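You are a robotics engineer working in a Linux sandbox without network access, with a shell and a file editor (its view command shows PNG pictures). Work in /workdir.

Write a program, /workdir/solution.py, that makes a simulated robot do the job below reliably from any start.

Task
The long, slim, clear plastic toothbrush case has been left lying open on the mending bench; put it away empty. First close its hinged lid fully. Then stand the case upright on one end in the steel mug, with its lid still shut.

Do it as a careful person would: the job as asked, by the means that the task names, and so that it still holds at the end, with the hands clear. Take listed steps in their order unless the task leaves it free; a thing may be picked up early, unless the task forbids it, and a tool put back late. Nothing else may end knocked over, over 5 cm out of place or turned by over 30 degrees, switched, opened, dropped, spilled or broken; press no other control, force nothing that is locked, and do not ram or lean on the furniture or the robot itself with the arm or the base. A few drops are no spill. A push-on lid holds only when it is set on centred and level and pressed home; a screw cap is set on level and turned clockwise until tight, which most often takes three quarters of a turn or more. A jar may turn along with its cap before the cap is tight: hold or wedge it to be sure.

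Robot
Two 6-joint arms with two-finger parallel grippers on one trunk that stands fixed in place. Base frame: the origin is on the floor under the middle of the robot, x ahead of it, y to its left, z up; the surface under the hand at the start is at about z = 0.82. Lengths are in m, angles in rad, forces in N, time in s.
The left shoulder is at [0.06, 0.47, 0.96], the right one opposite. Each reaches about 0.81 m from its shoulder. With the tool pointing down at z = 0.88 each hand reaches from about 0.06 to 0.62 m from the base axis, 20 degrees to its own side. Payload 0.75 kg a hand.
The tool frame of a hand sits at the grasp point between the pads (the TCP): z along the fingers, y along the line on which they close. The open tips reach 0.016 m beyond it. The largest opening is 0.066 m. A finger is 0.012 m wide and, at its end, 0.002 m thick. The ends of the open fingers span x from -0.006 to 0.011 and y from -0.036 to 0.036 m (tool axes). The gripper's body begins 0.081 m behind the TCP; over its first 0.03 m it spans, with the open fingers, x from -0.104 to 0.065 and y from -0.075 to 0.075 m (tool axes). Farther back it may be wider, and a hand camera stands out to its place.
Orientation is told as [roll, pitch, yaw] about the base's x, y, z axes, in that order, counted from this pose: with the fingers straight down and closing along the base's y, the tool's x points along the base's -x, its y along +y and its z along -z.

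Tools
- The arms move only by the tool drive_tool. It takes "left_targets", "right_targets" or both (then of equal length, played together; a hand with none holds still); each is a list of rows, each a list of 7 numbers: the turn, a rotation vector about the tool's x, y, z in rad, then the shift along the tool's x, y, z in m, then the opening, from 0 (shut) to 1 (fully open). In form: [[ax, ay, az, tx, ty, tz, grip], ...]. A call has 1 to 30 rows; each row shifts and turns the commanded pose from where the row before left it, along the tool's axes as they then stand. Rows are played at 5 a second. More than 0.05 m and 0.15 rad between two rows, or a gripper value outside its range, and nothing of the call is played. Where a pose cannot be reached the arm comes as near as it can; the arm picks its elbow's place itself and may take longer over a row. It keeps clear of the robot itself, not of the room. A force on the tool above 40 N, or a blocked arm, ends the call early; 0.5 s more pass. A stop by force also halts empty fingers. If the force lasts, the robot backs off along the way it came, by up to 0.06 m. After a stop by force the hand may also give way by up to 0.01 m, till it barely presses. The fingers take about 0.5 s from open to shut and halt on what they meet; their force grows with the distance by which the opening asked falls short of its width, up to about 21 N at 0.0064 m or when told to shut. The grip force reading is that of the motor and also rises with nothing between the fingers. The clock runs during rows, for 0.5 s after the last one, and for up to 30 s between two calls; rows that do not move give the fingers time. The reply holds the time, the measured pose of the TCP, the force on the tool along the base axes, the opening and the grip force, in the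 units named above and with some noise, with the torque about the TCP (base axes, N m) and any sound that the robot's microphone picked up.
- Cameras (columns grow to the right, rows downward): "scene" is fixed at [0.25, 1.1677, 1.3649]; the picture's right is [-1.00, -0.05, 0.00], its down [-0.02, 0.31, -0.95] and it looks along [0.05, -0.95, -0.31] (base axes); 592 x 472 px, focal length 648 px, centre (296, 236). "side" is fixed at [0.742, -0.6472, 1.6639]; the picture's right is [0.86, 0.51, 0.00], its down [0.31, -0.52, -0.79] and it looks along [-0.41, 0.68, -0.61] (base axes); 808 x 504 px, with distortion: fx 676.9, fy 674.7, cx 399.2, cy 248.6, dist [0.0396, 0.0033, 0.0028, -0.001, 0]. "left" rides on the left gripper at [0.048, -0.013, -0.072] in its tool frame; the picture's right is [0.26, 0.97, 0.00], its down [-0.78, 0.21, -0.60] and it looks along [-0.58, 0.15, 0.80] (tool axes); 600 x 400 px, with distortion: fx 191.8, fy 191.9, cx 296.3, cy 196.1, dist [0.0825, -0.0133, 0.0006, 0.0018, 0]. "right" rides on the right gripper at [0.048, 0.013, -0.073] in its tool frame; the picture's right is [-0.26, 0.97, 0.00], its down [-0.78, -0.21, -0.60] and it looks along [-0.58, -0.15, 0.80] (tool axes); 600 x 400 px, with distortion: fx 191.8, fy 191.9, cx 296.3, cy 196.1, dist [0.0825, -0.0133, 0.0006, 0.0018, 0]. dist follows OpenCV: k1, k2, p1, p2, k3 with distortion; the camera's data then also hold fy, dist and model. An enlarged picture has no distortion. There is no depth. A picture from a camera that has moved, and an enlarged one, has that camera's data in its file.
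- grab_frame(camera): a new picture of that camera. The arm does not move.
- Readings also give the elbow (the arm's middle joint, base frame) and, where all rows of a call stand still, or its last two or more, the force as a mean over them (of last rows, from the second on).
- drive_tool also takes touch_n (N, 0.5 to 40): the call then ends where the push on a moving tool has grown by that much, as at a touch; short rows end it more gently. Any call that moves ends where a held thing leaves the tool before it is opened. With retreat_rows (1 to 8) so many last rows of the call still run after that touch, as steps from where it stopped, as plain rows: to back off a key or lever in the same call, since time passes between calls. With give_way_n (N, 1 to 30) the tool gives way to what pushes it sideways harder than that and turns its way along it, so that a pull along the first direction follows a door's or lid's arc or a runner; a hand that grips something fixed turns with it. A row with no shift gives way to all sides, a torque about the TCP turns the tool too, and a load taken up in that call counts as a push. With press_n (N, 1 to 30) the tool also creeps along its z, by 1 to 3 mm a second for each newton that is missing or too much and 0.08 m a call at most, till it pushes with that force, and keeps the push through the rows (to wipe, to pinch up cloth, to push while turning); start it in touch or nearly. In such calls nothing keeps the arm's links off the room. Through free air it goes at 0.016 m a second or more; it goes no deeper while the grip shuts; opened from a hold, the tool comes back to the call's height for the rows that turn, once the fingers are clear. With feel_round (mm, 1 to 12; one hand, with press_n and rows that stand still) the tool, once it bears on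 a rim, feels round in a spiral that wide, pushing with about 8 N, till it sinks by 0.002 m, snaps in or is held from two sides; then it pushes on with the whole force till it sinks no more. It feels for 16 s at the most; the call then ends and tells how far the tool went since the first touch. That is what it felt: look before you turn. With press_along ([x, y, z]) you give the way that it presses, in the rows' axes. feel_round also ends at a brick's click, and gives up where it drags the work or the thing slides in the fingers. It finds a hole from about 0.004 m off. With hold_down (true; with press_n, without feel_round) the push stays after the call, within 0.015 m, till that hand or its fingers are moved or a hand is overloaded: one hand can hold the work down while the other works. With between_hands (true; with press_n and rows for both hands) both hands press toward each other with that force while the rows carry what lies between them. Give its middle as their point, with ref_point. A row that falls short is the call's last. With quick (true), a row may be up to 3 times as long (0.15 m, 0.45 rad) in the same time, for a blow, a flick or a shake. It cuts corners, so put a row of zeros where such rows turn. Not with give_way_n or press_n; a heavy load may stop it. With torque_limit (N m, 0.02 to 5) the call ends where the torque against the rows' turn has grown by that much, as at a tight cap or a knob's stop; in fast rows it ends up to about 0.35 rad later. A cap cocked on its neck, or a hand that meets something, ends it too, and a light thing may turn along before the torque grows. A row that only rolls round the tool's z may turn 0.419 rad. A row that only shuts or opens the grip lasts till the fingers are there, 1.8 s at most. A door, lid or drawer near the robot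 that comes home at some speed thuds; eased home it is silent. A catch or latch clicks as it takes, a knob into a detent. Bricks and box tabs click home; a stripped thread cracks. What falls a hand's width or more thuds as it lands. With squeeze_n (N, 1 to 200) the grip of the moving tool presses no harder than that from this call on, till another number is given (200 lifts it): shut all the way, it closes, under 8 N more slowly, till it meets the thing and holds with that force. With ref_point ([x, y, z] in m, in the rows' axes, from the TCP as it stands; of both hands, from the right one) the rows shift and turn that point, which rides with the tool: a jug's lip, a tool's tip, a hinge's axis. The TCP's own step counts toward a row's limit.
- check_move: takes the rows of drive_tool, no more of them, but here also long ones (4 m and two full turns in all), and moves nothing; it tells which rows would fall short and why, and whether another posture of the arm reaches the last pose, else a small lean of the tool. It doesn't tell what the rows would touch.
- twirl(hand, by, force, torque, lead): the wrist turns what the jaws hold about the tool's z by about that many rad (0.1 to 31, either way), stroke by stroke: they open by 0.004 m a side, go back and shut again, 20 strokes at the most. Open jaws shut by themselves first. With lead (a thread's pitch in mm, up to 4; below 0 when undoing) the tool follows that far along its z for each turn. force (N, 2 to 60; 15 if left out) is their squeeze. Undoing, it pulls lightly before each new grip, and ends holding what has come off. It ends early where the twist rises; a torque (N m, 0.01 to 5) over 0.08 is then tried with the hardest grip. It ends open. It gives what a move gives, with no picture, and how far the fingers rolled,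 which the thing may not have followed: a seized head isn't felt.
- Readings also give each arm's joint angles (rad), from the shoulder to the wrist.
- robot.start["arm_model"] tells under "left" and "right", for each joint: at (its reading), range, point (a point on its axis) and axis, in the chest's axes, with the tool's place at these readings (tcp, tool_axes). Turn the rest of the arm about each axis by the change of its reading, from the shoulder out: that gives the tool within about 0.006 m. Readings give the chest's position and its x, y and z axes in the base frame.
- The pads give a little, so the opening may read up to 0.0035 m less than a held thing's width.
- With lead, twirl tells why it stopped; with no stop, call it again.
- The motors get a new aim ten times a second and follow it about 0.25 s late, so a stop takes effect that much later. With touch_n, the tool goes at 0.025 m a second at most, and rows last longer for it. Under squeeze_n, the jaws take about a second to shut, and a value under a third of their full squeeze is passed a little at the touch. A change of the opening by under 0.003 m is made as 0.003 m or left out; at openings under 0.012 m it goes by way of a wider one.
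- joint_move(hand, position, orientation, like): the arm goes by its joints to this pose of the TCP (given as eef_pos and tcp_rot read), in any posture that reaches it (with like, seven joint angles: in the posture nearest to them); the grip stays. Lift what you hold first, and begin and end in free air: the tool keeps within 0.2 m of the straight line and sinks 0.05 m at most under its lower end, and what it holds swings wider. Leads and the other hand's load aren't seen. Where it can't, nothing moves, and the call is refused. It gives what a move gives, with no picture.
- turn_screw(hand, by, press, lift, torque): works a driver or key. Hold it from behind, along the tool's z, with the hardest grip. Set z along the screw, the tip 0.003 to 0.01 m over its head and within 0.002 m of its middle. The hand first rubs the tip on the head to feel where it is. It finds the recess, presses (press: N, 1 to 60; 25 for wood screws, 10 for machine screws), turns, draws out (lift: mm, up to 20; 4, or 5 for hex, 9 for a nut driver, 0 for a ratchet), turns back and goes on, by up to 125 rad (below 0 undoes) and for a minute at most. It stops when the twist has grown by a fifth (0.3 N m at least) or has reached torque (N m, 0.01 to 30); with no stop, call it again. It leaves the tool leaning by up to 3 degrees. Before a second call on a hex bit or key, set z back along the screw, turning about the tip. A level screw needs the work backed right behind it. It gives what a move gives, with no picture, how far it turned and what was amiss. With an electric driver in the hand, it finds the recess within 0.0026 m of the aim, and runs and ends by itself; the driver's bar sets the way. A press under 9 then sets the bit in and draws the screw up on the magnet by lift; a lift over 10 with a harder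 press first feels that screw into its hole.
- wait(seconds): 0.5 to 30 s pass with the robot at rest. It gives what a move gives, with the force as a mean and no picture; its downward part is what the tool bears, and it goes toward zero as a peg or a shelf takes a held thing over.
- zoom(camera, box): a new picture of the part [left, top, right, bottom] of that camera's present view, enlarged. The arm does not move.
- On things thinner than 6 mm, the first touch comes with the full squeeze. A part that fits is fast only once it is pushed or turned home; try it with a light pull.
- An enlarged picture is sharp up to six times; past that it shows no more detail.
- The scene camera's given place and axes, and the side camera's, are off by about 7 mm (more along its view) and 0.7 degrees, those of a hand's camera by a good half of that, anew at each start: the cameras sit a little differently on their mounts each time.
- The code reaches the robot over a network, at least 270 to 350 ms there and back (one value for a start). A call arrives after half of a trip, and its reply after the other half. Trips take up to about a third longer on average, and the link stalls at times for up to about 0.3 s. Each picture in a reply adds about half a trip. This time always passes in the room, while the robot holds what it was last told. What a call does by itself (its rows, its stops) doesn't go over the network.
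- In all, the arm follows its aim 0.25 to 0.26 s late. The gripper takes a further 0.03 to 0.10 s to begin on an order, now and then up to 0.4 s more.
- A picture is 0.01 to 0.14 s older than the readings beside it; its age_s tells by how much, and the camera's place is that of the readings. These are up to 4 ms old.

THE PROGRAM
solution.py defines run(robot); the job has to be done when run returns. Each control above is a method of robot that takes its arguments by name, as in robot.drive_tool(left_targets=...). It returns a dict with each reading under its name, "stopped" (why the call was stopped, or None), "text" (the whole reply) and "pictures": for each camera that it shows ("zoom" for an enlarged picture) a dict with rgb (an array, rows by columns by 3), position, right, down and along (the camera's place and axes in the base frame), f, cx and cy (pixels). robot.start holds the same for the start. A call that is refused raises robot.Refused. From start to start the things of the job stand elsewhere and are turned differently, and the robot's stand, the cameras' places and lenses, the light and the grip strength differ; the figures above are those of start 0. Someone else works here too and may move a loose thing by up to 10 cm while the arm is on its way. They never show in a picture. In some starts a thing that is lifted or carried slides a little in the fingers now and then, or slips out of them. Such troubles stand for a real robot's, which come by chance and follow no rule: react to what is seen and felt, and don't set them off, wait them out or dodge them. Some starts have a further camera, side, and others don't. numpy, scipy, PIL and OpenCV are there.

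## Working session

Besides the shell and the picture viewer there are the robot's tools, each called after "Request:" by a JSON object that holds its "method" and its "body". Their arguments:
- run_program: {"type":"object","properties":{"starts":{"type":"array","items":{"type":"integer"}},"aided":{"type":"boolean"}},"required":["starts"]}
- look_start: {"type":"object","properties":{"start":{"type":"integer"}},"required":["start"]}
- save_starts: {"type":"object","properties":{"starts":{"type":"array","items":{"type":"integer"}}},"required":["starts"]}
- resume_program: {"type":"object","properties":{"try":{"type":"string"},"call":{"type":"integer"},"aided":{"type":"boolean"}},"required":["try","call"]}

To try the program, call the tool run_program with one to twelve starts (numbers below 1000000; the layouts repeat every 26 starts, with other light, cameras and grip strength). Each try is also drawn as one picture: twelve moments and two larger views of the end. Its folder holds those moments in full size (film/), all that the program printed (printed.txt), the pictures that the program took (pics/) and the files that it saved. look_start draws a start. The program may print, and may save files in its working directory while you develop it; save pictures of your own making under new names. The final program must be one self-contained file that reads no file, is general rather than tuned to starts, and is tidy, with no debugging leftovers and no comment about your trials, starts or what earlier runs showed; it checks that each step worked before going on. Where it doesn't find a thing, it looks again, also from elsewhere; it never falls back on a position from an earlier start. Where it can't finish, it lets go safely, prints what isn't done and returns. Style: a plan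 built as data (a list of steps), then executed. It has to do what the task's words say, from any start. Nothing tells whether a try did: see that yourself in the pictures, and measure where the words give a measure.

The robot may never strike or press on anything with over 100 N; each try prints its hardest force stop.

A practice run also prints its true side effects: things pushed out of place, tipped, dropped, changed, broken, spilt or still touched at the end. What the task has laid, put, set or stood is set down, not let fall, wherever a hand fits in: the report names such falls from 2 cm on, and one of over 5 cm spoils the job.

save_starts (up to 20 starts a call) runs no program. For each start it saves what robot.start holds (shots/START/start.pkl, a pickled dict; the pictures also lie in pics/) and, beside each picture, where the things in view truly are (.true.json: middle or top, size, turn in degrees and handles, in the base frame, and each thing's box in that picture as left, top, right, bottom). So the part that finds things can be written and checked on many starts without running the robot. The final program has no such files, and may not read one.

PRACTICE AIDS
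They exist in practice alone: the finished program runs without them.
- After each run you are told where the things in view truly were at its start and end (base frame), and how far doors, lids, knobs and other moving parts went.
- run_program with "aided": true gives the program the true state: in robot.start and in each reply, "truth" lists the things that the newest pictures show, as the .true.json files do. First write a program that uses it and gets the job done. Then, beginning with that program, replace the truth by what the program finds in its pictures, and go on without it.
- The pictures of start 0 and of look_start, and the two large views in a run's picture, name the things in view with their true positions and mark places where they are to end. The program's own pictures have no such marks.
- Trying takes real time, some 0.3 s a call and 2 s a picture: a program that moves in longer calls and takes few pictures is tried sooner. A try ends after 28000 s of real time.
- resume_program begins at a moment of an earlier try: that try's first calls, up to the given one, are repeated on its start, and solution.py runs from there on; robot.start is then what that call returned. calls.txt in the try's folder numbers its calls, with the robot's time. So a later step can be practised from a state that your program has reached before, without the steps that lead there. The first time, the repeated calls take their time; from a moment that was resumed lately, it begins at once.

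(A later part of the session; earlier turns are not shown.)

Request:
{"method": "run_program", "body": {"starts": [2729,1994,2624], "aided": true}}

```text
start 2729: the program ran to its end; ended at 211 s after 123 calls; force stops 0; side effects: none; picture: runs/022_start2729/film.png
truly, at the start (base frame, m): travel case lid middle [0.334, -0.295, 0.856], turned to 110.0 degrees (shut 0.0, open 110.0); toothbrush travel case middle [0.362, -0.312, 0.831], turned 59.0 degrees; steel mug middle [0.457, -0.128, 0.864], turned 35.0 degrees; stitch length dial middle [0.684, -0.225, 1.053], turned to 60.0 degrees (shut 0.0, open 180.0); thread spool middle [0.575, 0.42, 0.845], turned 90.0 degrees; thimble middle [0.563, -0.37, 0.831], turned 90.0 degrees; thread spool middle [0.575, 0.37, 0.845], turned 90.0 degrees; toothbrush middle [0.42, -0.57, 0.828], turned 90.0 degrees; cloth-wrapped button blank middle [0.585, 0.482, 0.828], turned 90.0 degrees; cloth-wrapped button blank middle [0.585, 0.518, 0.828], turned 90.0 degrees; press ram middle [0.655, 0.64, 0.95], slid to -0.0 (shut 0.0, open 0.058); brass button middle [0.59, -0.35, 0.824], turned 90.0 degrees; ultrasonic start button middle [0.582, -0.52, 0.873], slid to -0.0 (shut 0.0, open 0.003)
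truly, at the end (base frame, m): travel case lid middle [0.462, -0.111, 0.921], turned to 0.0 degrees (shut 0.0, open 110.0); toothbrush travel case middle [0.482, -0.113, 0.921], turned 35.0 degrees; steel mug middle [0.457, -0.128, 0.864], turned 35.0 degrees
truly, parts that move: travel case lid turns from 0 (shut) to 110 (open) degrees: 110 at the start, -0 to 110 on the way, 0 at the end; stitch length dial turns from 0 (shut) to 180 (open) degrees: 60 at the start, 60 to 60 on the way, 60 at the end; press ram slides from 0 (shut) to 58 (open) mm: -0 at the start, -0 to -0 on the way, -0 at the end; ultrasonic start button slides from 0 (shut) to 3 (open) mm: -0 at the start, -0 to -0 on the way, -0 at the end; sewing machine power switch slides from 0 (shut) to 14 (open) mm: 0 at the start, 0 to 0 on the way, 0 at the end; sewing hand wheel turns from 0 (shut) to 360 (open) degrees: -0 at the start, -0 to -0 on the way, -0 at the end; thread tension dial turns from 0 (shut) to 180 (open) degrees: 90 at the start, 90 to 90 on the way, 90 at the end; sewing start button slides from 0 (shut) to 3 (open) mm: -0 at the start, -0 to -0 on the way, -0 at the end
fold: the case is not where it was
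sweep: the case is not where it was
Done: the case is shut and stands in the mug.

start 1994: the program ran to its end; ended at 465 s after 199 calls; force stops 0; side effects: none; picture: runs/022_start1994/film.png
truly, at the start (base frame, m): travel case lid middle [0.476, -0.029, 0.856], turned to 110.0 degrees (shut 0.0, open 110.0); toothbrush travel case middle [0.456, -0.003, 0.831], turned -142.0 degrees; steel mug middle [0.478, 0.314, 0.864], turned -154.0 degrees; thread tension dial middle [0.689, 0.155, 1.058], turned to 90.0 degrees (shut 0.0, open 180.0); toothbrush middle [0.42, -0.233, 0.828], turned 90.0 degrees; bobbin middle [0.575, 0.36, 0.826], turned 90.0 degrees; sewing start button middle [0.697, 0.148, 1.01], slid to -0.0 (shut 0.0, open 0.003); denim patch middle [0.604, 0.227, 0.821], its own corners [[0.558, 0.289, 0.821], [0.563, 0.169, 0.822], [0.647, 0.166, 0.821], [0.642, 0.286, 0.821]], 100% lying open; spare bobbin middle [0.572, 0.4, 0.826], turned 90.0 degrees; thread spool middle [0.575, 0.47, 0.845], turned 90.0 degrees; needle bar middle [0.726, 0.142, 0.959], slid to 0.0 (shut 0.0, open 0.01); bobbin winder switch middle [0.642, 0.437, 0.872], slid to 0.0 (shut 0.0, open 0.014); stitch length dial middle [0.684, -0.125, 1.053], turned to 60.0 degrees (shut 0.0, open 180.0); presser foot lever middle [0.754, 0.188, 0.983], slid to 0.0 (shut 0.0, open 0.014); striped hem sample middle [0.603, 0.027, 0.821], its own corners [[0.57, 0.097, 0.822], [0.561, -0.032, 0.822], [0.634, -0.043, 0.821], [0.643, 0.087, 0.821]], 100% lying open; thread spool middle [0.575, 0.52, 0.845], turned 90.0 degrees
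truly, at the end (base frame, m): travel case lid middle [0.447, 0.297, 0.921], turned to 0.0 degrees (shut 0.0, open 110.0); toothbrush travel case middle [0.465, 0.305, 0.921], turned 113.0 degrees; steel mug middle [0.477, 0.313, 0.864], turned -153.0 degrees; toothbrush middle [0.42, -0.233, 0.828], turned 90.0 degrees
truly, parts that move: travel case lid turns from 0 (shut) to 110 (open) degrees: 110 at the start, -0 to 110 on the way, 0 at the end; thread tension dial turns from 0 (shut) to 180 (open) degrees: 90 at the start, 90 to 90 on the way, 90 at the end; sewing start button slides from 0 (shut) to 3 (open) mm: -0 at the start, -0 to -0 on the way, -0 at the end; needle bar slides from 0 (shut) to 10 (open) mm: 0 at the start, 0 to 0 on the way, 0 at the end; bobbin winder switch slides from 0 (shut) to 14 (open) mm: 0 at the start, 0 to 0 on the way, 0 at the end; stitch length dial turns from 0 (shut) to 180 (open) degrees: 60 at the start, 60 to 60 on the way, 60 at the end; presser foot lever slides from 0 (shut) to 14 (open) mm: 0 at the start, 0 to 0 on the way, 0 at the end; sewing machine power switch slides from 0 (shut) to 14 (open) mm: 0 at the start, 0 to 0 on the way, 0 at the end
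locate: the case is not where it was
locate: the case is not where it was
locate: the case is not where it was
locate: the case is not where it was
fold: the case is not where it was
fold: the case is not where it was
fold: the case is not where it was
Done: the case is shut and stands in the mug.

start 2624: the program ran to its end; ended at 345 s after 239 calls; force stops 0; side effects: none; picture: runs/022_start2624/film.png
truly, at the start (base frame, m): travel case lid middle [0.464, 0.063, 0.856], turned to 110.0 degrees (shut 0.0, open 110.0); toothbrush travel case middle [0.435, 0.047, 0.831], turned -61.0 degrees; steel mug middle [0.373, 0.406, 0.864], turned 27.0 degrees; thread tension dial middle [0.689, 0.155, 1.058], turned to 90.0 degrees (shut 0.0, open 180.0); bobbin middle [0.575, 0.36, 0.826], turned 90.0 degrees; sewing start button middle [0.697, 0.148, 1.01], slid to -0.0 (shut 0.0, open 0.003); denim patch middle [0.604, 0.227, 0.821], its own corners [[0.558, 0.289, 0.821], [0.563, 0.169, 0.822], [0.647, 0.166, 0.821], [0.642, 0.286, 0.821]], 100% lying open; spare bobbin middle [0.572, 0.4, 0.826], turned 90.0 degrees; ultrasonic start button middle [0.582, -0.42, 0.873], slid to -0.0 (shut 0.0, open 0.003); thread spool middle [0.575, 0.47, 0.845], turned 90.0 degrees; needle bar middle [0.726, 0.142, 0.959], slid to 0.0 (shut 0.0, open 0.01); bobbin winder switch middle [0.642, 0.437, 0.872], slid to 0.0 (shut 0.0, open 0.014); water jug middle [0.613, -0.551, 0.885], turned -110.0 degrees; presser foot lever middle [0.754, 0.188, 0.983], slid to 0.0 (shut 0.0, open 0.014); striped hem sample middle [0.603, 0.027, 0.821], its own corners [[0.57, 0.097, 0.822], [0.561, -0.032, 0.822], [0.634, -0.043, 0.821], [0.643, 0.087, 0.821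]], 100% lying open; thread spool middle [0.575, 0.52, 0.845], turned 90.0 degrees
truly, at the end (base frame, m): travel case lid middle [0.388, 0.407, 0.921], turned to 0.0 degrees (shut 0.0, open 110.0); toothbrush travel case middle [0.401, 0.423, 0.921], turned 24.0 degrees; steel mug middle [0.376, 0.407, 0.864], turned 26.0 degrees; toothbrush middle [0.42, -0.154, 0.828], turned 90.0 degrees
truly, parts that move: travel case lid turns from 0 (shut) to 110 (open) degrees: 110 at the start, -0 to 110 on the way, 0 at the end; thread tension dial turns from 0 (shut) to 180 (open) degrees: 90 at the start, 90 to 90 on the way, 90 at the end; sewing start button slides from 0 (shut) to 3 (open) mm: -0 at the start, -0 to -0 on the way, -0 at the end; ultrasonic start button slides from 0 (shut) to 3 (open) mm: -0 at the start, -0 to -0 on the way, -0 at the end; needle bar slides from 0 (shut) to 10 (open) mm: 0 at the start, 0 to 0 on the way, 0 at the end; bobbin winder switch slides from 0 (shut) to 14 (open) mm: 0 at the start, 0 to 0 on the way, 0 at the end; presser foot lever slides from 0 (shut) to 14 (open) mm: 0 at the start, 0 to 0 on the way, 0 at the end; sewing machine power switch slides from 0 (shut) to 14 (open) mm: 0 at the start, 0 to 0 on the way, 0 at the end
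take: the case has slid in the fingers
take: the case has slid in the fingers
lower: the case met the mug's rim
lower: the case met the mug's rim
lower: the case met the mug's rim
recheck: the case will not go in, held as it is
Done: the case is shut and stands in the mug.
```

```bash
cd /workdir; cp final.py solution.py; cmp solution.py old/final_v18.py && echo same; echo == 1994; grep -v "mouth_tint\|mounting" runs/022_start1994/trace.txt | grep "find_case\|SETBACK\|consensus\|track\|^[A-Z]*$" | cut -c1-90 | head -90
```

```text
same
== 1994
CALIBRATE
UNFOLD
SURVEY
 #5 find_case 0.93 0.416 -0.047 z-23 y-144 op109 b22 r-1 p-3 2.7s
 #5 find_case 0.62 0.460 -0.014 z-6 y-142 op111 b22 r-0 p-2 3.4s
 #5 find_case 0.34 0.428 -0.190 z-15 y90 op122 b22 r-1 p-0 3.6s
 #5 find_case 0.72 0.452 -0.002 z+6 y-142 op107 b22 r-1 p0 5.0s
 #5 consensus 1.76 0.436 -0.026 z-23 y-144 op109 b22 r-1 p-3 0.0s
LOCATE
 #6 find_case 0.16 0.500 -0.034 z-5 y-138 op134 b22 r-0 p0 4.7s
SETBACK the case is not where it was
SURVEY
 #10 find_case 0.92 0.418 -0.043 z-21 y-144 op110 b22 r-0 p-2 2.8s
 #10 find_case 0.65 0.459 -0.014 z-4 y-142 op111 b22 r-0 p-2 3.7s
 #10 find_case 0.64 0.446 -0.020 z-16 y43 op128 b22 r-3 p1 4.2s
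 #10 find_case 0.71 0.452 -0.002 z+6 y-142 op107 b22 r-2 p0 5.1s
 #10 consensus 1.68 0.436 -0.020 z-21 y-144 op110 b22 r-0 p-2 0.0s
LOCATE
 #11 find_case 0.32 0.479 -0.020 z-1 y-137 op127 b22 r-0 p1 5.4s
SETBACK the case is not where it was
SURVEY
 #15 find_case 0.93 0.418 -0.043 z-21 y-144 op109 b22 r-1 p-2 2.8s
 #15 find_case 0.64 0.459 -0.014 z-5 y-142 op110 b22 r-0 p-2 3.6s
 #15 find_case 0.65 0.446 -0.020 z-16 y41 op123 b22 r-3 p2 4.0s
 #15 find_case 0.71 0.452 -0.001 z+6 y-142 op107 b22 r-2 p0 5.0s
 #15 consensus 1.20 0.436 -0.020 z-21 y-144 op109 b22 r-1 p-2 0.0s
LOCATE
 #16 find_case 0.20 0.452 -0.111 z+8 y-53 op102 b22 r1 p-2 5.1s
SETBACK the case is not where it was
SURVEY
 #20 find_case 0.94 0.417 -0.045 z-22 y-144 op108 b22 r-1 p-2 2.9s
 #20 find_case 0.64 0.459 -0.014 z-5 y-142 op110 b22 r-0 p-2 3.6s
 #20 find_case 0.63 0.445 -0.017 z-14 y41 op127 b22 r-4 p2 3.9s
 #20 find_case 0.71 0.452 -0.002 z+7 y-142 op108 b22 r-2 p0 5.0s
 #20 consensus 0.68 0.435 -0.020 z-22 y-144 op108 b22 r-1 p-2 0.0s
LOCATE
 #21 find_case 0.15 0.505 -0.191 z-4 y-16 op106 b22 r0 p-1 5.2s
SETBACK the case is not where it was
SURVEY
 #25 find_case 0.93 0.419 -0.041 z-19 y-144 op108 b22 r-0 p-2 3.0s
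 #25 find_case 0.64 0.460 -0.013 z-6 y-142 op112 b22 r-0 p-2 3.9s
 #25 find_case 0.64 0.446 -0.020 z-16 y42 op124 b22 r-3 p1 4.4s
 #25 find_case 0.72 0.452 -0.001 z+6 y-142 op107 b22 r-1 p0 5.3s
 #25 consensus 0.21 0.436 -0.019 z-19 y-144 op108 b22 r-0 p-2 0.0s
 #26 find_case 0.52 0.479 -0.057 z-6 y-136 op125 b22 r0 p-1 4.7s
 #26 consensus 2.07 0.442 -0.027 z-6 y-136 op125 b22 r0 p-1 0.0s
LOCATE
 #27 find_case 0.47 0.456 -0.006 z-2 y-141 op110 b22 r-0 p-1 4.7s
 #28 find_case 0.43 0.455 -0.007 z+2 y-141 op109 b22 r1 p-1 5.0s
 #29 find_case 0.73 0.452 -0.002 z-6 y-142 op105 b22 r-2 p1 5.1s
FOLD
 #30 track 0.47 0.455 -0.004 z-15 y-141 op102 b22 r2 p-1
SETBACK the case is not where it was
LOCATE
 #31 find_case 0.43 0.457 -0.006 z-7 y-141 op98 b22 r-0 p1 5.5s
 #32 find_case 0.42 0.456 -0.006 z-3 y-141 op114 b22 r1 p-1 5.3s
 #33 find_case 0.67 0.452 -0.001 z-7 y-143 op97 b22 r0 p2 5.4s
 #34 find_case 0.55 0.456 0.000 z-12 y42 op128 b22 r-0 p1 5.4s
FOLD
 #35 track 0.39 0.456 -0.006 z-4 y-141 op97 b22 r1 p1
SETBACK the case is not where it was
LOCATE
 #36 find_case 0.43 0.457 -0.006 z-6 y-141 op97 b22 r-0 p1 6.0s
 #37 find_case 0.40 0.456 -0.005 z-5 y-141 op99 b22 r1 p2 6.0s
 #38 find_case 0.65 0.452 -0.001 z-7 y-143 op97 b22 r-0 p1 5.4s
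 #39 find_case 0.54 0.456 0.000 z-11 y41 op126 b22 r-1 p2 5.7s
FOLD
 #40 track 0.39 0.456 -0.006 z-2 y-141 op96 b22 r1 p1
 #41 track 0.41 0.468 -0.016 z-16 y-142 op95 b22 r1 p-0
 #42 track 0.36 0.468 -0.013 z-16 y-141 op95 b22 r0 p1
 #43 track 0.37 0.466 -0.011 z-16 y-141 op99 b22 r0 p1
 #44 track 0.39 0.455 -0.002 z-7 y-142 op99 b22 r-2 p2
 #45 track 0.34 0.465 -0.014 z-15 y-141 op96 b22 r0 p-2
SETBACK the case is not where it was
LOCATE
 #46 find_case 0.43 0.456 -0.006 z-4 y-141 op95 b22 r-1 p1 6.0s
 #47 find_case 0.42 0.456 -0.006 z-3 y-141 op96 b22 r1 p0 5.9s
 #48 find_case 0.70 0.452 0.000 z-8 y-142 op102 b22 r-4 p1 5.7s
FOLD
 #49 track 0.42 0.456 -0.004 z-12 y-141 op103 b22 r1 p1
 #50 track 0.43 0.455 -0.003 z-15 y-141 op101 b22 r2 p-1
 #51 track 0.32 0.455 -0.002 z-14 y-142 op105 b22 r0 p1
 #52 track 0.39 0.455 -0.003 z-7 y-141 op102 b22 r1 p1
 #53 track 0.36 0.455 -0.004 z-7 y-141 op102 b22 r2 p1
 #54 track 0.96 0.372 0.009 z-5 y-117 op55 b22 r1 p1
SWEEP
 #55 track 0.93 0.362 0.009 z-4 y-114 op62 b22 r-1 p-1
 #56 track 0.91 0.361 0.007 z-7 y-114 op64 b22 r-0 p-1
 #57 track 0.77 0.353 0.004 z-10 y-116 op13 b22 r1 p-1
PRESS
```

```bash
cd /workdir; echo == 2624; sed -n '/^TAKE/,$p' runs/022_start2624/trace.txt | grep -v "mouth_tint\|track" | grep -B2 "fit_held\|SETBACK" | cut -c1-150 | head -90
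```

```text
== 2624
   89.6 l 1 [391 63 835] lag [1 -2 -1] F [-4 5 0] w 0.0353 | [407 24 831] y-59.0 t0 lid -0.0 mug [393 416] 
   91.2 l 4 [390 64 872] lag [-0 -0 -4] F [-2 1 -9] w 0.0353 | [406 25 868] y-59.0 t0 lid -0.0 mug [393 416] 
 #20 fit_held 0.47 end moved [2 0 -35] 0.8s
SETBACK the case has slid in the fingers
--
   123.2 l 1 [387 68 835] lag [-0 -1 0] F [-2 5 4] w 0.0353 | [404 29 831] y-58.0 t0 lid -0.0 mug [393 416] 
   124.8 l 4 [387 69 872] lag [-0 -1 -3] F [-2 0 -10] w 0.0353 | [403 30 868] y-59.0 t0 lid -0.0 mug [393 416] 
 #26 fit_held 0.49 end moved [19 1 -33] 0.8s
SETBACK the case has slid in the fingers
--
   157.4 l 1 [368 80 836] lag [-0 -2 0] F [-4 4 0] w 0.0353 | [385 41 831] y-58.0 t0 lid -0.0 mug [393 416] 
   159.1 l 4 [367 81 872] lag [-1 -1 -4] F [0 0 -10] w 0.0353 | [384 42 867] y-59.0 t0 lid -0.0 mug [393 416] 
 #32 fit_held 0.49 end moved [19 1 -31] 0.8s
--
ERECT
   168.5 l 23 [473 341 1095] lag [-0 0 -1] F [-10 9 -5] w 0.0353 | [477 342 1056] y125.0 t90 lid 0.0 mug [393 416] 
 #37 fit_held 0.43 end moved [21 -0 27] 0.7s
   171.0 l 2 [446 369 1094] lag [0 -2 -2] F [10 -10 3] w 0.0353 | [450 370 1055] y135.0 t90 lid 0.0 mug [393 416] 
 #38 fit_held 0.44 end moved [-12 -0 31] 0.8s
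   173.5 l 2 [444 314 1092] lag [-0 0 -3] F [-7 10 -5] w 0.0353 | [447 314 1053] y134.0 t90 lid 0.0 mug [393 416] 
 #39 fit_held 0.46 end moved [-13 1 32] 0.7s
--
   187.2 l 1 [378 396 1046] lag [2 -1 7] F [-1 -2 18] w 0.0353 | [380 395 1005] y161.0 t89 lid 0.0 mug [394 415] 
   189.1 l 5 [375 395 1094] lag [-1 -2 -1] F [1 -1 -9] w 0.0352 | [377 395 1056] y172.0 t88 lid -0.0 mug [395 416] 
SETBACK the case met the mug's rim
--
ERECT
   193.3 l 4 [442 317 1094] lag [-3 -0 -2] F [-7 10 -5] w 0.0352 | [444 317 1055] y173.0 t88 lid 0.0 mug [395 416] 
 #47 fit_held 0.47 end moved [-12 -0 36] 0.7s
   195.7 l 2 [415 290 1095] lag [-1 -0 -1] F [-7 11 -5] w 0.0352 | [417 289 1055] y-180.0 t87 lid 0.0 mug [395 416] 
 #48 fit_held 0.46 end moved [-12 -1 36] 0.8s
   198.5 l 3 [446 374 1095] lag [-0 -0 -1] F [10 -10 2] w 0.0352 | [449 374 1056] y170.0 t88 lid -0.0 mug [395 416] 
 #49 fit_held 0.37 end moved [-11 -2 36] 0.9s
--
   212.4 l 2 [380 401 1046] lag [3 3 7] F [1 -3 17] w 0.0352 | [381 400 1005] y-168.0 t87 lid -0.0 mug [395 415] 
   214.2 l 5 [376 400 1093] lag [-1 2 -3] F [2 0 -8] w 0.0352 | [377 400 1054] y-169.0 t85 lid -0.0 mug [396 417] 
SETBACK the case met the mug's rim
--
ERECT
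   218.5 l 4 [444 317 1092] lag [-0 -0 -3] F [-8 11 -5] w 0.0352 | [446 316 1054] y-172.0 t86 lid -0.0 mug [396 417] 
 #57 fit_held 0.45 end moved [24 -2 39] 0.8s
   221.2 l 2 [416 291 1092] lag [0 1 -4] F [-5 9 -4] w 0.0352 | [417 290 1053] y-170.0 t85 lid -0.0 mug [396 417] 
 #58 fit_held 0.45 end moved [21 -3 40] 0.8s
   223.9 l 3 [446 374 1093] lag [-0 1 -3] F [10 -10 3] w 0.0352 | [448 374 1055] y-173.0 t86 lid -0.0 mug [396 417] 
 #59 fit_held 0.34 end moved [25 -3 38] 1.1s
--
   238.2 l 2 [380 402 1045] lag [3 3 6] F [-1 -2 17] w 0.0352 | [381 399 1005] y-156.0 t84 lid -0.0 mug [396 415] 
   240.1 l 5 [378 400 1093] lag [0 1 -3] F [1 0 -8] w 0.0352 | [378 398 1054] y-162.0 t83 lid -0.0 mug [397 417] 
SETBACK the case met the mug's rim
RECHECK
SETBACK the case will not go in, held as it is
--
   292.1 l 1 [355 99 837] lag [1 0 -1] F [2 -1 -1] w 0.0352 | [368 58 831] y-63.0 t0 lid -0.0 mug [397 417] 
   293.8 l 4 [354 99 875] lag [1 0 -4] F [-1 0 -8] w 0.0352 | [368 58 869] y-63.0 t0 lid -0.0 mug [397 417] 
 #72 fit_held 0.52 end moved [1 1 1] 1.0s
--
ERECT
   303.2 l 22 [473 416 1074] lag [-2 2 -3] F [0 -0 4] w 0.0352 | [475 418 1033] y166.0 t89 lid 0.0 mug [397 417] 
 #77 fit_held 0.83 end moved [6 -2 -2] 1.0s
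```

```bash
cd /workdir && cmp solution.py final.py && cmp final.py old/final_v18.py && wc -l final.py src/*.py && ls runs | tail -40
```

```text
  1396 final.py
   163 src/a_geom.py
    95 src/b_arm.py
   430 src/c_see.py
   291 src/d_plan.py
   417 src/e_job.py
    72 src/x_dev.py
  2864 total
016_start39
017_start27
017_start29
017_start30
017_start35
017_start38
017_start40
017_start41
017_start42
018_start104
018_start1049
018_start209
018_start314
018_start419
018_start524
018_start629
018_start734
018_start839
018_start944
019_start314
019_start524
020_start1154
020_start1259
020_start1364
020_start1469
020_start1574
020_start1679
020_start1784
020_start1889
021_start1994
021_start2099
021_start2204
021_start2309
021_start2414
021_start2519
021_start2624
021_start2729
022_start1994
022_start2624
022_start2729
```

```bash
cd /workdir && cat src/e_job.py
```

```text
# ---------------------------------------------------------------- the job

def outlook(arm, aside=0.3, yaw=30, tilt=33):
    """A pose high over the bench's front edge. The first of them is also where the arm waits."""
    side = np.sign(arm.kin.shoulder[1])
    return Pose([0.21, aside * side, 1.14], rz(-yaw * DEG * side) @ ry(-tilt * DEG) @ TOOL_DOWN)


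OUTLOOKS = [(0.45, 0, 33), (0.1, 0, 25), (0.55, -20, 20), (0.25, 0, 45)]


class Job:
    """What is known of the case and the mug, and the steps of the work."""

    def __init__(self, robot):
        self.robot = robot
        self.arms = [Arm(robot, name) for name in ("left", "right")]
        self.planner = Planner(self.arms)
        self.arm = self.grip = self.heading = self.empty_mouth = None
        self.case, self.dead_ends, self.released = POSTURES[0], [], False
        self.doubts = self.presses = self.regrips = self.misses = 0

    @property
    def latched(self):
        return any(arm.clicked for arm in self.arms)

    @property
    def holding(self):
        return bool(self.grip and self.arm) and 0.025 < self.arm.opening < 0.042

    # moving and looking

    def go(self, arm, pose, load=None):
        if self.arm not in (None, arm):
            self.park()
        self.arm = arm
        arm.follow(self.planner.route(arm, pose, load))
        if norm(arm.lag) > 0.01:
            arm.jump(pose)
            arm.line(pose)

    def park(self):
        if self.arm:
            self.arm.grip = 0.0
            self.go(self.arm, outlook(self.arm))
        self.arm = None

    def look(self, camera):
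        arm = next((arm for arm in self.arms if arm.name == camera), None)
        return View(self.robot.grab_frame(camera=camera)["pictures"][camera], arm)

    def look_round(self):
        return [self.look(camera) for camera in self.robot.start["pictures"]]

    def look_closely(self, point):
        """An enlarged view of a point from the working hand."""
        arm = self.arm
        picture = self.robot.start["pictures"][arm.name]
        local = (point - (arm.pose @ arm.mount).p) @ (arm.pose @ arm.mount).R
        half, size = np.array([120, 80]), np.array(picture["rgb"].shape[1::-1])
        middle = np.clip([picture["cx"], picture["cy"]] + picture["f"] * local[:2] / local[2], half, size - half)
        box = np.r_[middle - half, middle + half].astype(int).tolist()
        return View(self.robot.zoom(camera=arm.name, box=box)["pictures"]["zoom"], arm)

    def track(self, hinge):
        """Bring the place of the case up to date from the working hand's view."""
        agreement, case = refit_case(self.look(self.arm.name), self.case, 0.014, hinge * DEG)
        if agreement < max(0.5 - 0.08 * self.doubts, 0.2):
            self.doubts += 1
            raise Setback("the case is not where it was")
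        self.case = case

    def approach(self, arm, motion, hinge=0):
        """Make a motion with open fingers, looking at each of its poses and making up for what is seen.

        From close by, the lid's angle and the case's distance are hard to tell apart,
        so each look starts from the angle that was seen from afar.
        """
        arm.grip, posture = 1.0, {"opening": self.case.opening, "roll": self.case.tipping}
        self.go(arm, self.case.frame @ motion()[0])
        for stage in range(len(motion())):
            for again in range(3):
                if stage or again:
                    arm.line(self.case.frame @ motion()[stage], step=0.012)
                self.case = replace(self.case, **posture)
                self.track(hinge)
                miss = (self.case.frame @ motion()[stage]).inverse() @ arm.pose
                if abs(miss.p[1]) < 0.007 and norm(miss.p) < 0.014:
                    break
        arm.line(self.case.frame @ motion()[-1], step=0.006)

    def sink(self, depths):
        """Lower the hand by these depths in turn. Tells whether it touched, and stops there."""
        arm, top, free = self.arm, self.arm.target, self.arm.lag[2]
        for depth in depths:
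            arm.line(top + -depth * UP, step=0.006)
            free = min(free, arm.lag[2])
            if arm.lag[2] > 0.005 + np.clip(free, 0, 0.003):
                return True
        return False

    def squeeze(self, *widths):
        self.arm.set_grip(0)
        if min(abs(self.arm.opening + 0.0015 - width) for width in widths) > 0.004:
            raise Setback("the fingers did not close on the case")

    def ferry(self, spot, grip):
        arm, lift = self.arm, LIFT * UP
        arm.line(arm.target + lift, spot @ grip + lift)
        self.case = self.case.at(spot)
        self.sink(LIFT + np.array([-0.018, -0.006, 0.001]))

    def let_go(self):
        """Set down what is held, open the fingers a little and draw them back."""
        arm = self.arm
        if self.holding:
            spot = self.planner.shelf(arm, self.case, self.grip)
            self.go(arm, spot @ self.grip + LIFT * UP, self.grip.inverse())
            self.case = self.case.at(spot)
            self.sink(np.arange(0.01, LIFT + 0.012, 0.005))
        self.grip = None
        if arm and arm.pose.p[2] < RIM + 0.1:
            arm.set_grip(min(arm.opening + 0.016, JAWS))
            arm.line(backed(arm.target, 0.03), backed(arm.target, 0.05) + 0.02 * UP)

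    # the steps

    def calibrate(self):
        reading = self.robot.wait(seconds=0.5)
        for arm in self.arms:
            arm.reading = reading
            arm.skew += mounting_error(self.look(arm.name))

    def unfold_arms(self):
        for arm in sorted(self.arms, key=lambda arm: norm(arm.pose.p - outlook(arm).p)):
            arm.jump(outlook(arm))
            arm.set_grip(0)

    def survey(self):
        """Find the case and the mug with all cameras, and from further places if need be."""
        self.park()
        views, fits = self.look_round(), []
        for place, arm in [*product(OUTLOOKS, self.arms), (None, None)]:
            fits += [find_case(view, self.case) for view in views[len(fits):]]
            support, case = consensus(fits, self.dead_ends)
            lead, rim = find_mug(views)
            if arm is None or support > 0.6 and lead > 0.6:
                break
            arm.line(outlook(arm, *place), step=0.04)
            views.append(self.look(arm.name))
            arm.line(outlook(arm), step=0.04)
        if lead < 0.2:
            raise Setback("the mug is nowhere to be seen")
        self.planner.rim = rim
        if support < 0.15:
            self.dead_ends = []
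            raise Setback("the case is nowhere to be seen")
        self.case = replace(self.case, z=TABLE).centred(*case.middle, case.yaw)
        self.planner.bench = Bench([view for view in views if view.arm], case)

    def locate(self):
        """Look the case over from near by, and from other sides if it does not show clearly."""
        expected, fits = self.case, []
        for slant in (0, 0, 50, -50):
            arm, pose = self.planner.view(expected.frame.p + 0.02 * UP, expected.yaw + slant * DEG)
            arm.grip = 1.0
            self.go(arm, pose)
            agreement, case = find_case(self.look(arm.name), expected)
            fits.append((agreement, case))
            if agreement < 0.4 or agreement > 0.7 and norm(case.middle - expected.middle) < 0.04:
                break
            expected = expected.centred(*case.middle, case.yaw)
        agreement, case = max(reversed(fits), key=lambda fit: min(fit[0], 0.8))
        if agreement < 0.45:
            self.dead_ends.append(self.case.middle)
            raise Setback("the case is not where it was")
        if norm(case.middle - self.case.middle) > 0.03:
            self.doubts = 0
        if self.latched and (case.opening < 40 * DEG or agreement < 0.65):
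            case = replace(POSTURES[2], x=case.x, y=case.y, yaw=case.yaw)
        else:
            for arm in self.arms:
                arm.clicked = False
        self.case, self.planner.crest = replace(case, opening=min(case.opening, WIDE)), RIM

    def fold(self):
        """Pinch the standing flap and fold it well past the upright."""
        arm, hold, spot = self.planner.closing(self.case)
        self.approach(arm, lambda: pinching(self.case, hold), hinge=2)
        self.squeeze(self.case.flap)
        astride = pinching(self.case, hold)[-1]
        self.case = self.case.at(Pose((arm.pose @ astride.inverse()).p, self.case.frame.R))
        if spot:
            self.ferry(spot, astride)
        arm.line(*(self.case.frame @ pose for pose in folding(self.case, hold)), step=0.006)
        self.case = replace(self.case.at(self.case.frame @ Pose([0, -LEAD, 0])), opening=55 * DEG, roll=0.0)
        arm.set_grip(self.case.flap + 0.015)
        out, above = (self.case.frame @ pose for pose in leaving(self.case, hold))
        arm.line(out, step=0.01)
        arm.grip = 1.0
        arm.line(above, step=0.01)
        self.track(15)
        if self.case.opening > FOLDED:
            raise Setback("the lid did not stay folded")

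    def sweep(self):
        """Stroke the flap down on to its catch."""
        arm, hold = cheapest(self.planner.holds(self.case, sweeping, 0.004), "no arm can reach the lid")
        self.approach(arm, lambda: sweeping(self.case, hold)[:1], hinge=8)
        arm.set_grip(0)
        poses = [self.case.frame @ pose for pose in sweeping(self.case, hold)]
        arm.line(*poses[1:3], step=0.012)
        arm.line(*poses[3:], step=0.004)
        self.case = replace(self.case.at(self.case.frame @ Pose([0, -0.006, 0])), opening=8 * DEG)
        arm.line(arm.target + 0.02 * UP, self.case.frame @ pressing(self.case, hold, 0)[0])
        arm.set_grip(JAWS)
        self.track(8)
        if self.case.opening > LAID:
            raise Setback("the lid did not stay down")

    def press(self):
        """Press the flap's free edge, ever harder, until the catch clicks."""
        along = (0.026, 0.029, 0.023)[self.presses % 3]

        def motion(case, hold):
            return pressing(case, hold, along)

        arm, hold = cheapest(self.planner.holds(self.case, motion, 0.004), "no arm can reach the lid")
        self.approach(arm, lambda: motion(self.case, hold)[:2], hinge=2)
        arm.set_grip(PRONGS)
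        self.presses += 1
        arm.line(*(self.case.frame @ pose for pose in motion(self.case, hold)[2:]), step=0.004)
        flat, depth = arm.target, 0.0
        while not self.latched and arm.force[2] < 37 and depth < min(0.05, arm.lag[2] + 0.012):
            depth += np.clip((38 - arm.force[2]) / 2500, 0.0015, 0.006)
            arm.line(flat + -depth * UP, step=0.003)
        arm.line(flat + 0.002 * UP, backed(flat, 0.03), step=0.012)
        if not self.latched:
            raise Setback("the catch did not click")

    def clasp(self, arm, hold):
        self.case = replace(self.case, opening=0.0, bottom=TRAY, roll=0.0)
        self.approach(arm, lambda: gripping(self.case, hold))
        self.squeeze(WIDTH, TRAY + LID)
        seen = self.case.parts()[0].inverse() @ arm.pose
        self.grip = Pose(seen.p * [1, 0, 1], ry(np.arctan2(-seen.R[0, 2], -seen.R[2, 2])) @ rz(hold.flip) @ TOOL_DOWN)

    def relay(self):
        """Move the shut case to where a hand can take it to the mug, unless it lies so already."""
        takers = self.planner.takers()
        if any(np.isfinite(option[0]) for option in self.planner.taking(self.case.frame, takers)):
            return
        arm, hold, spot = self.planner.relaying(self.case, takers)
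        self.clasp(arm, hold)
        self.ferry(spot, gripping(self.case, hold)[-1])
        self.grip = None
        self.let_go()
        self.locate()

    def take(self):
        options = self.planner.taking(self.case.frame, self.planner.takers())
        arm, hold, end = cheapest(options, "no arm can take the case to the mug")
        self.case = replace(self.case, yaw=self.case.yaw + end)
        self.clasp(arm, hold)
        self.misses = 0
        arm.line(arm.target + 0.04 * UP, step=0.012)
        agreement, grip = fit_held(self.look(arm.name), arm.pose, self.grip)
        if agreement > 0.4:
            self.grip = grip
        slide = gripping(self.case, hold)[-1].inverse() @ self.grip
        slid = self.grip.p - gripping(self.case, hold)[-1].p
        if self.regrips < 2 and (abs(slid[0]) > 0.025 or slid[2] > 0.013 or slide.R[2, 2] < np.cos(10 * DEG)):
            self.regrips += 1
            raise Setback("the case has slid in the fingers")

    def recheck_mug(self):
        """See whether the mug has been moved meanwhile."""
        self.misses += 1
        if self.misses > 2 + self.regrips // 2:
            raise Setback("the case will not go in, held as it is")
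        views = self.look_round()
        lead, rim = find_mug(views)
        if lead > 0.4:
            self.planner.rim = rim
        self.empty_mouth = np.nan_to_num([mouth_tint(view, self.planner.rim) for view in views])

    def face_mug(self):
        arm, planner = self.arm, self.planner
        options = [(cost + 0.2 * planner.travel(arm, upright(planner.rim, heading, HOVER) @ self.grip), heading)
                   for cost, heading in planner.headings(arm, self.grip, 0.004)]
        self.heading, = cheapest(options, "the hand cannot stand the case in the mug in this grip")

    def erect(self):
        """Turn the case upright beside the mug and see how it sits in the fingers."""
        arm = self.arm
        self.face_mug()
        for pose in self.planner.backdrops(arm, self.heading, self.grip)[:6:2]:
            self.go(arm, pose, self.grip.inverse())
            end = (arm.pose @ self.grip.inverse() @ Pose([LENGTH / 2 - 0.01, 0, TRAY])).p
            agreement, grip = fit_held(self.look_closely(end), arm.pose, self.grip)
            if agreement > 0.5:
                self.grip = grip
                break
        self.face_mug()

    def spot_rim(self, slack):
        clarity, rim = fit_rim(self.look_closely(self.planner.rim), self.planner.rim, slack)
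        if clarity < max(0.36 - 0.03 * self.doubts, 0.27):
            self.doubts += 1
            self.draw_out()
            raise Setback("the mug is not where it was")
        self.planner.rim = rim

    def draw_out(self):
        """Raise the case straight up, until its lower end is well over the rim."""
        end = (self.arm.target @ self.grip.inverse() @ Pose([LENGTH / 2, 0, 0])).p
        self.arm.line(self.arm.target + max(0.0, RIM + HOVER - end[2]) * UP, step=0.012)

    def aim(self):
        """Bring the case's lower end over the middle of the mug."""
        arm, planner = self.arm, self.planner
        self.go(arm, sighting(arm, planner.rim, self.heading) @ self.grip, self.grip.inverse())
        self.spot_rim(0.04)
        for height in (0.025, 0.012, 0.012, 0.012):
            arm.line(upright(planner.rim, self.heading, height) @ self.grip, step=0.012)
            self.spot_rim(0.015)
            miss = (upright(planner.rim, self.heading, height) @ self.grip).p - arm.pose.p
            if height < 0.02 and norm(miss[:2]) < 0.003:
                break

    def lower(self):
        """Lower the case to the mug's floor. How the rim seems to drift on the way tells the true vertical."""
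        arm, planner = self.arm, self.planner
        high, first = arm.pose.p[2], planner.rim
        arm.line(upright(first, self.heading, 0.008) @ self.grip, step=0.006)
        if self.sink([0.012, 0.018, 0.024, 0.03, 0.038]):
            self.draw_out()
            raise Setback("the case met the mug's rim")
        if self.sink([0.01, 0.02, 0.028]):
            return
        self.spot_rim(0.03)
        if norm(planner.rim[:2] - first[:2]) < 0.011:
            askew = np.clip(np.cross(UP, planner.rim - first) / (high - arm.pose.p[2]), -0.09, 0.09)
            plumb = Pose(planner.rim, turn(askew)) @ upright(np.zeros(3), self.heading, -0.064)
            arm.line(plumb @ self.grip, step=0.006)
        if not self.sink(np.arange(0.008, 0.055, 0.005)):
            self.draw_out()
            raise Setback("the case did not reach the mug's floor")

    def release(self):
        arm, self.grip, self.released = self.arm, None, True
        self.planner.crest = STANDING
        arm.set_grip(0.042)
        arm.set_grip(JAWS)
        arm.line(backed(arm.target, 0.03), backed(arm.target, 0.08), step=0.012)

    def check(self):
        """With the hands clear, see that the case shows in the mug's mouth and that it lies nowhere else."""
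        near = [self.look(self.arm.name)] if self.arm else []
        self.planner.crest = STANDING
        self.park()
        views = self.look_round() + near
        tints = np.array([mouth_tint(view, self.planner.rim) for view in views])
        change = tints - np.pad(self.empty_mouth, (0, len(near)))
        needed, self.released = 1 if self.released else 5, False
        if not (change > needed).any() or lies_apart(views, self.planner.rim):
            raise Setback("the case is not in the mug")


Step = namedtuple("Step", "name action purpose resume resume_holding due", defaults=[None, lambda job: True])
PLAN = [
    Step("calibrate", Job.calibrate, "see how the hand cameras sit", "calibrate"),
    Step("unfold", Job.unfold_arms, "clear the cameras' view", "unfold"),
    Step("survey", Job.survey, "find the case and the mug", "survey"),
    Step("locate", Job.locate, "look the case over", "survey"),
    Step("fold", Job.fold, "fold the lid forward", "locate", due=lambda job: job.case.opening > FOLDED),
    Step("sweep", Job.sweep, "lay the lid down", "locate", due=lambda job: job.case.opening > LAID),
    Step("press", Job.press, "press the lid home", "locate", due=lambda job: not job.latched),
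    Step("relay", Job.relay, "bring the case within reach of the mug", "locate"),
    Step("take", Job.take, "take the case", "locate"),
    Step("recheck", Job.recheck_mug, "see where the mug is now", "survey"),
    Step("erect", Job.erect, "turn the case upright", "check"),
    Step("aim", Job.aim, "bring the case over the mug", "check", "recheck"),
    Step("lower", Job.lower, "lower the case into the mug", "check", "recheck"),
    Step("release", Job.release, "let go of the case", "check"),
    Step("check", Job.check, "see that the case stands in the mug", "survey"),
]
MAX_SETBACKS = 14


def run(robot):
    job, names = Job(robot), [step.name for step in PLAN]
    index, setbacks, troubles = 0, 0, (Setback, robot.Refused, ValueError, cv2.error)
    while index < len(PLAN):
        step = PLAN[index]
        try:
            if step.due(job):
                step.action(job)
            index += 1
        except troubles as setback:
            print(f"{step.name}: {setback}")
            setbacks += 1
            job.planner.caution *= 0.6 if isinstance(setback, Impasse) else 1
            if job.holding and step.resume_holding and setbacks < MAX_SETBACKS:
                index = names.index(step.resume_holding)
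                continue
            for _ in range(3):
                with suppress(*troubles):
                    job.let_go()
                    break
            if setbacks == MAX_SETBACKS:
                print("Not done: " + "; ".join(step.purpose for step in PLAN[index:]) + ".")
                return
            index = names.index(step.resume)
    print("Done: the case is shut and stands in the mug.")
```

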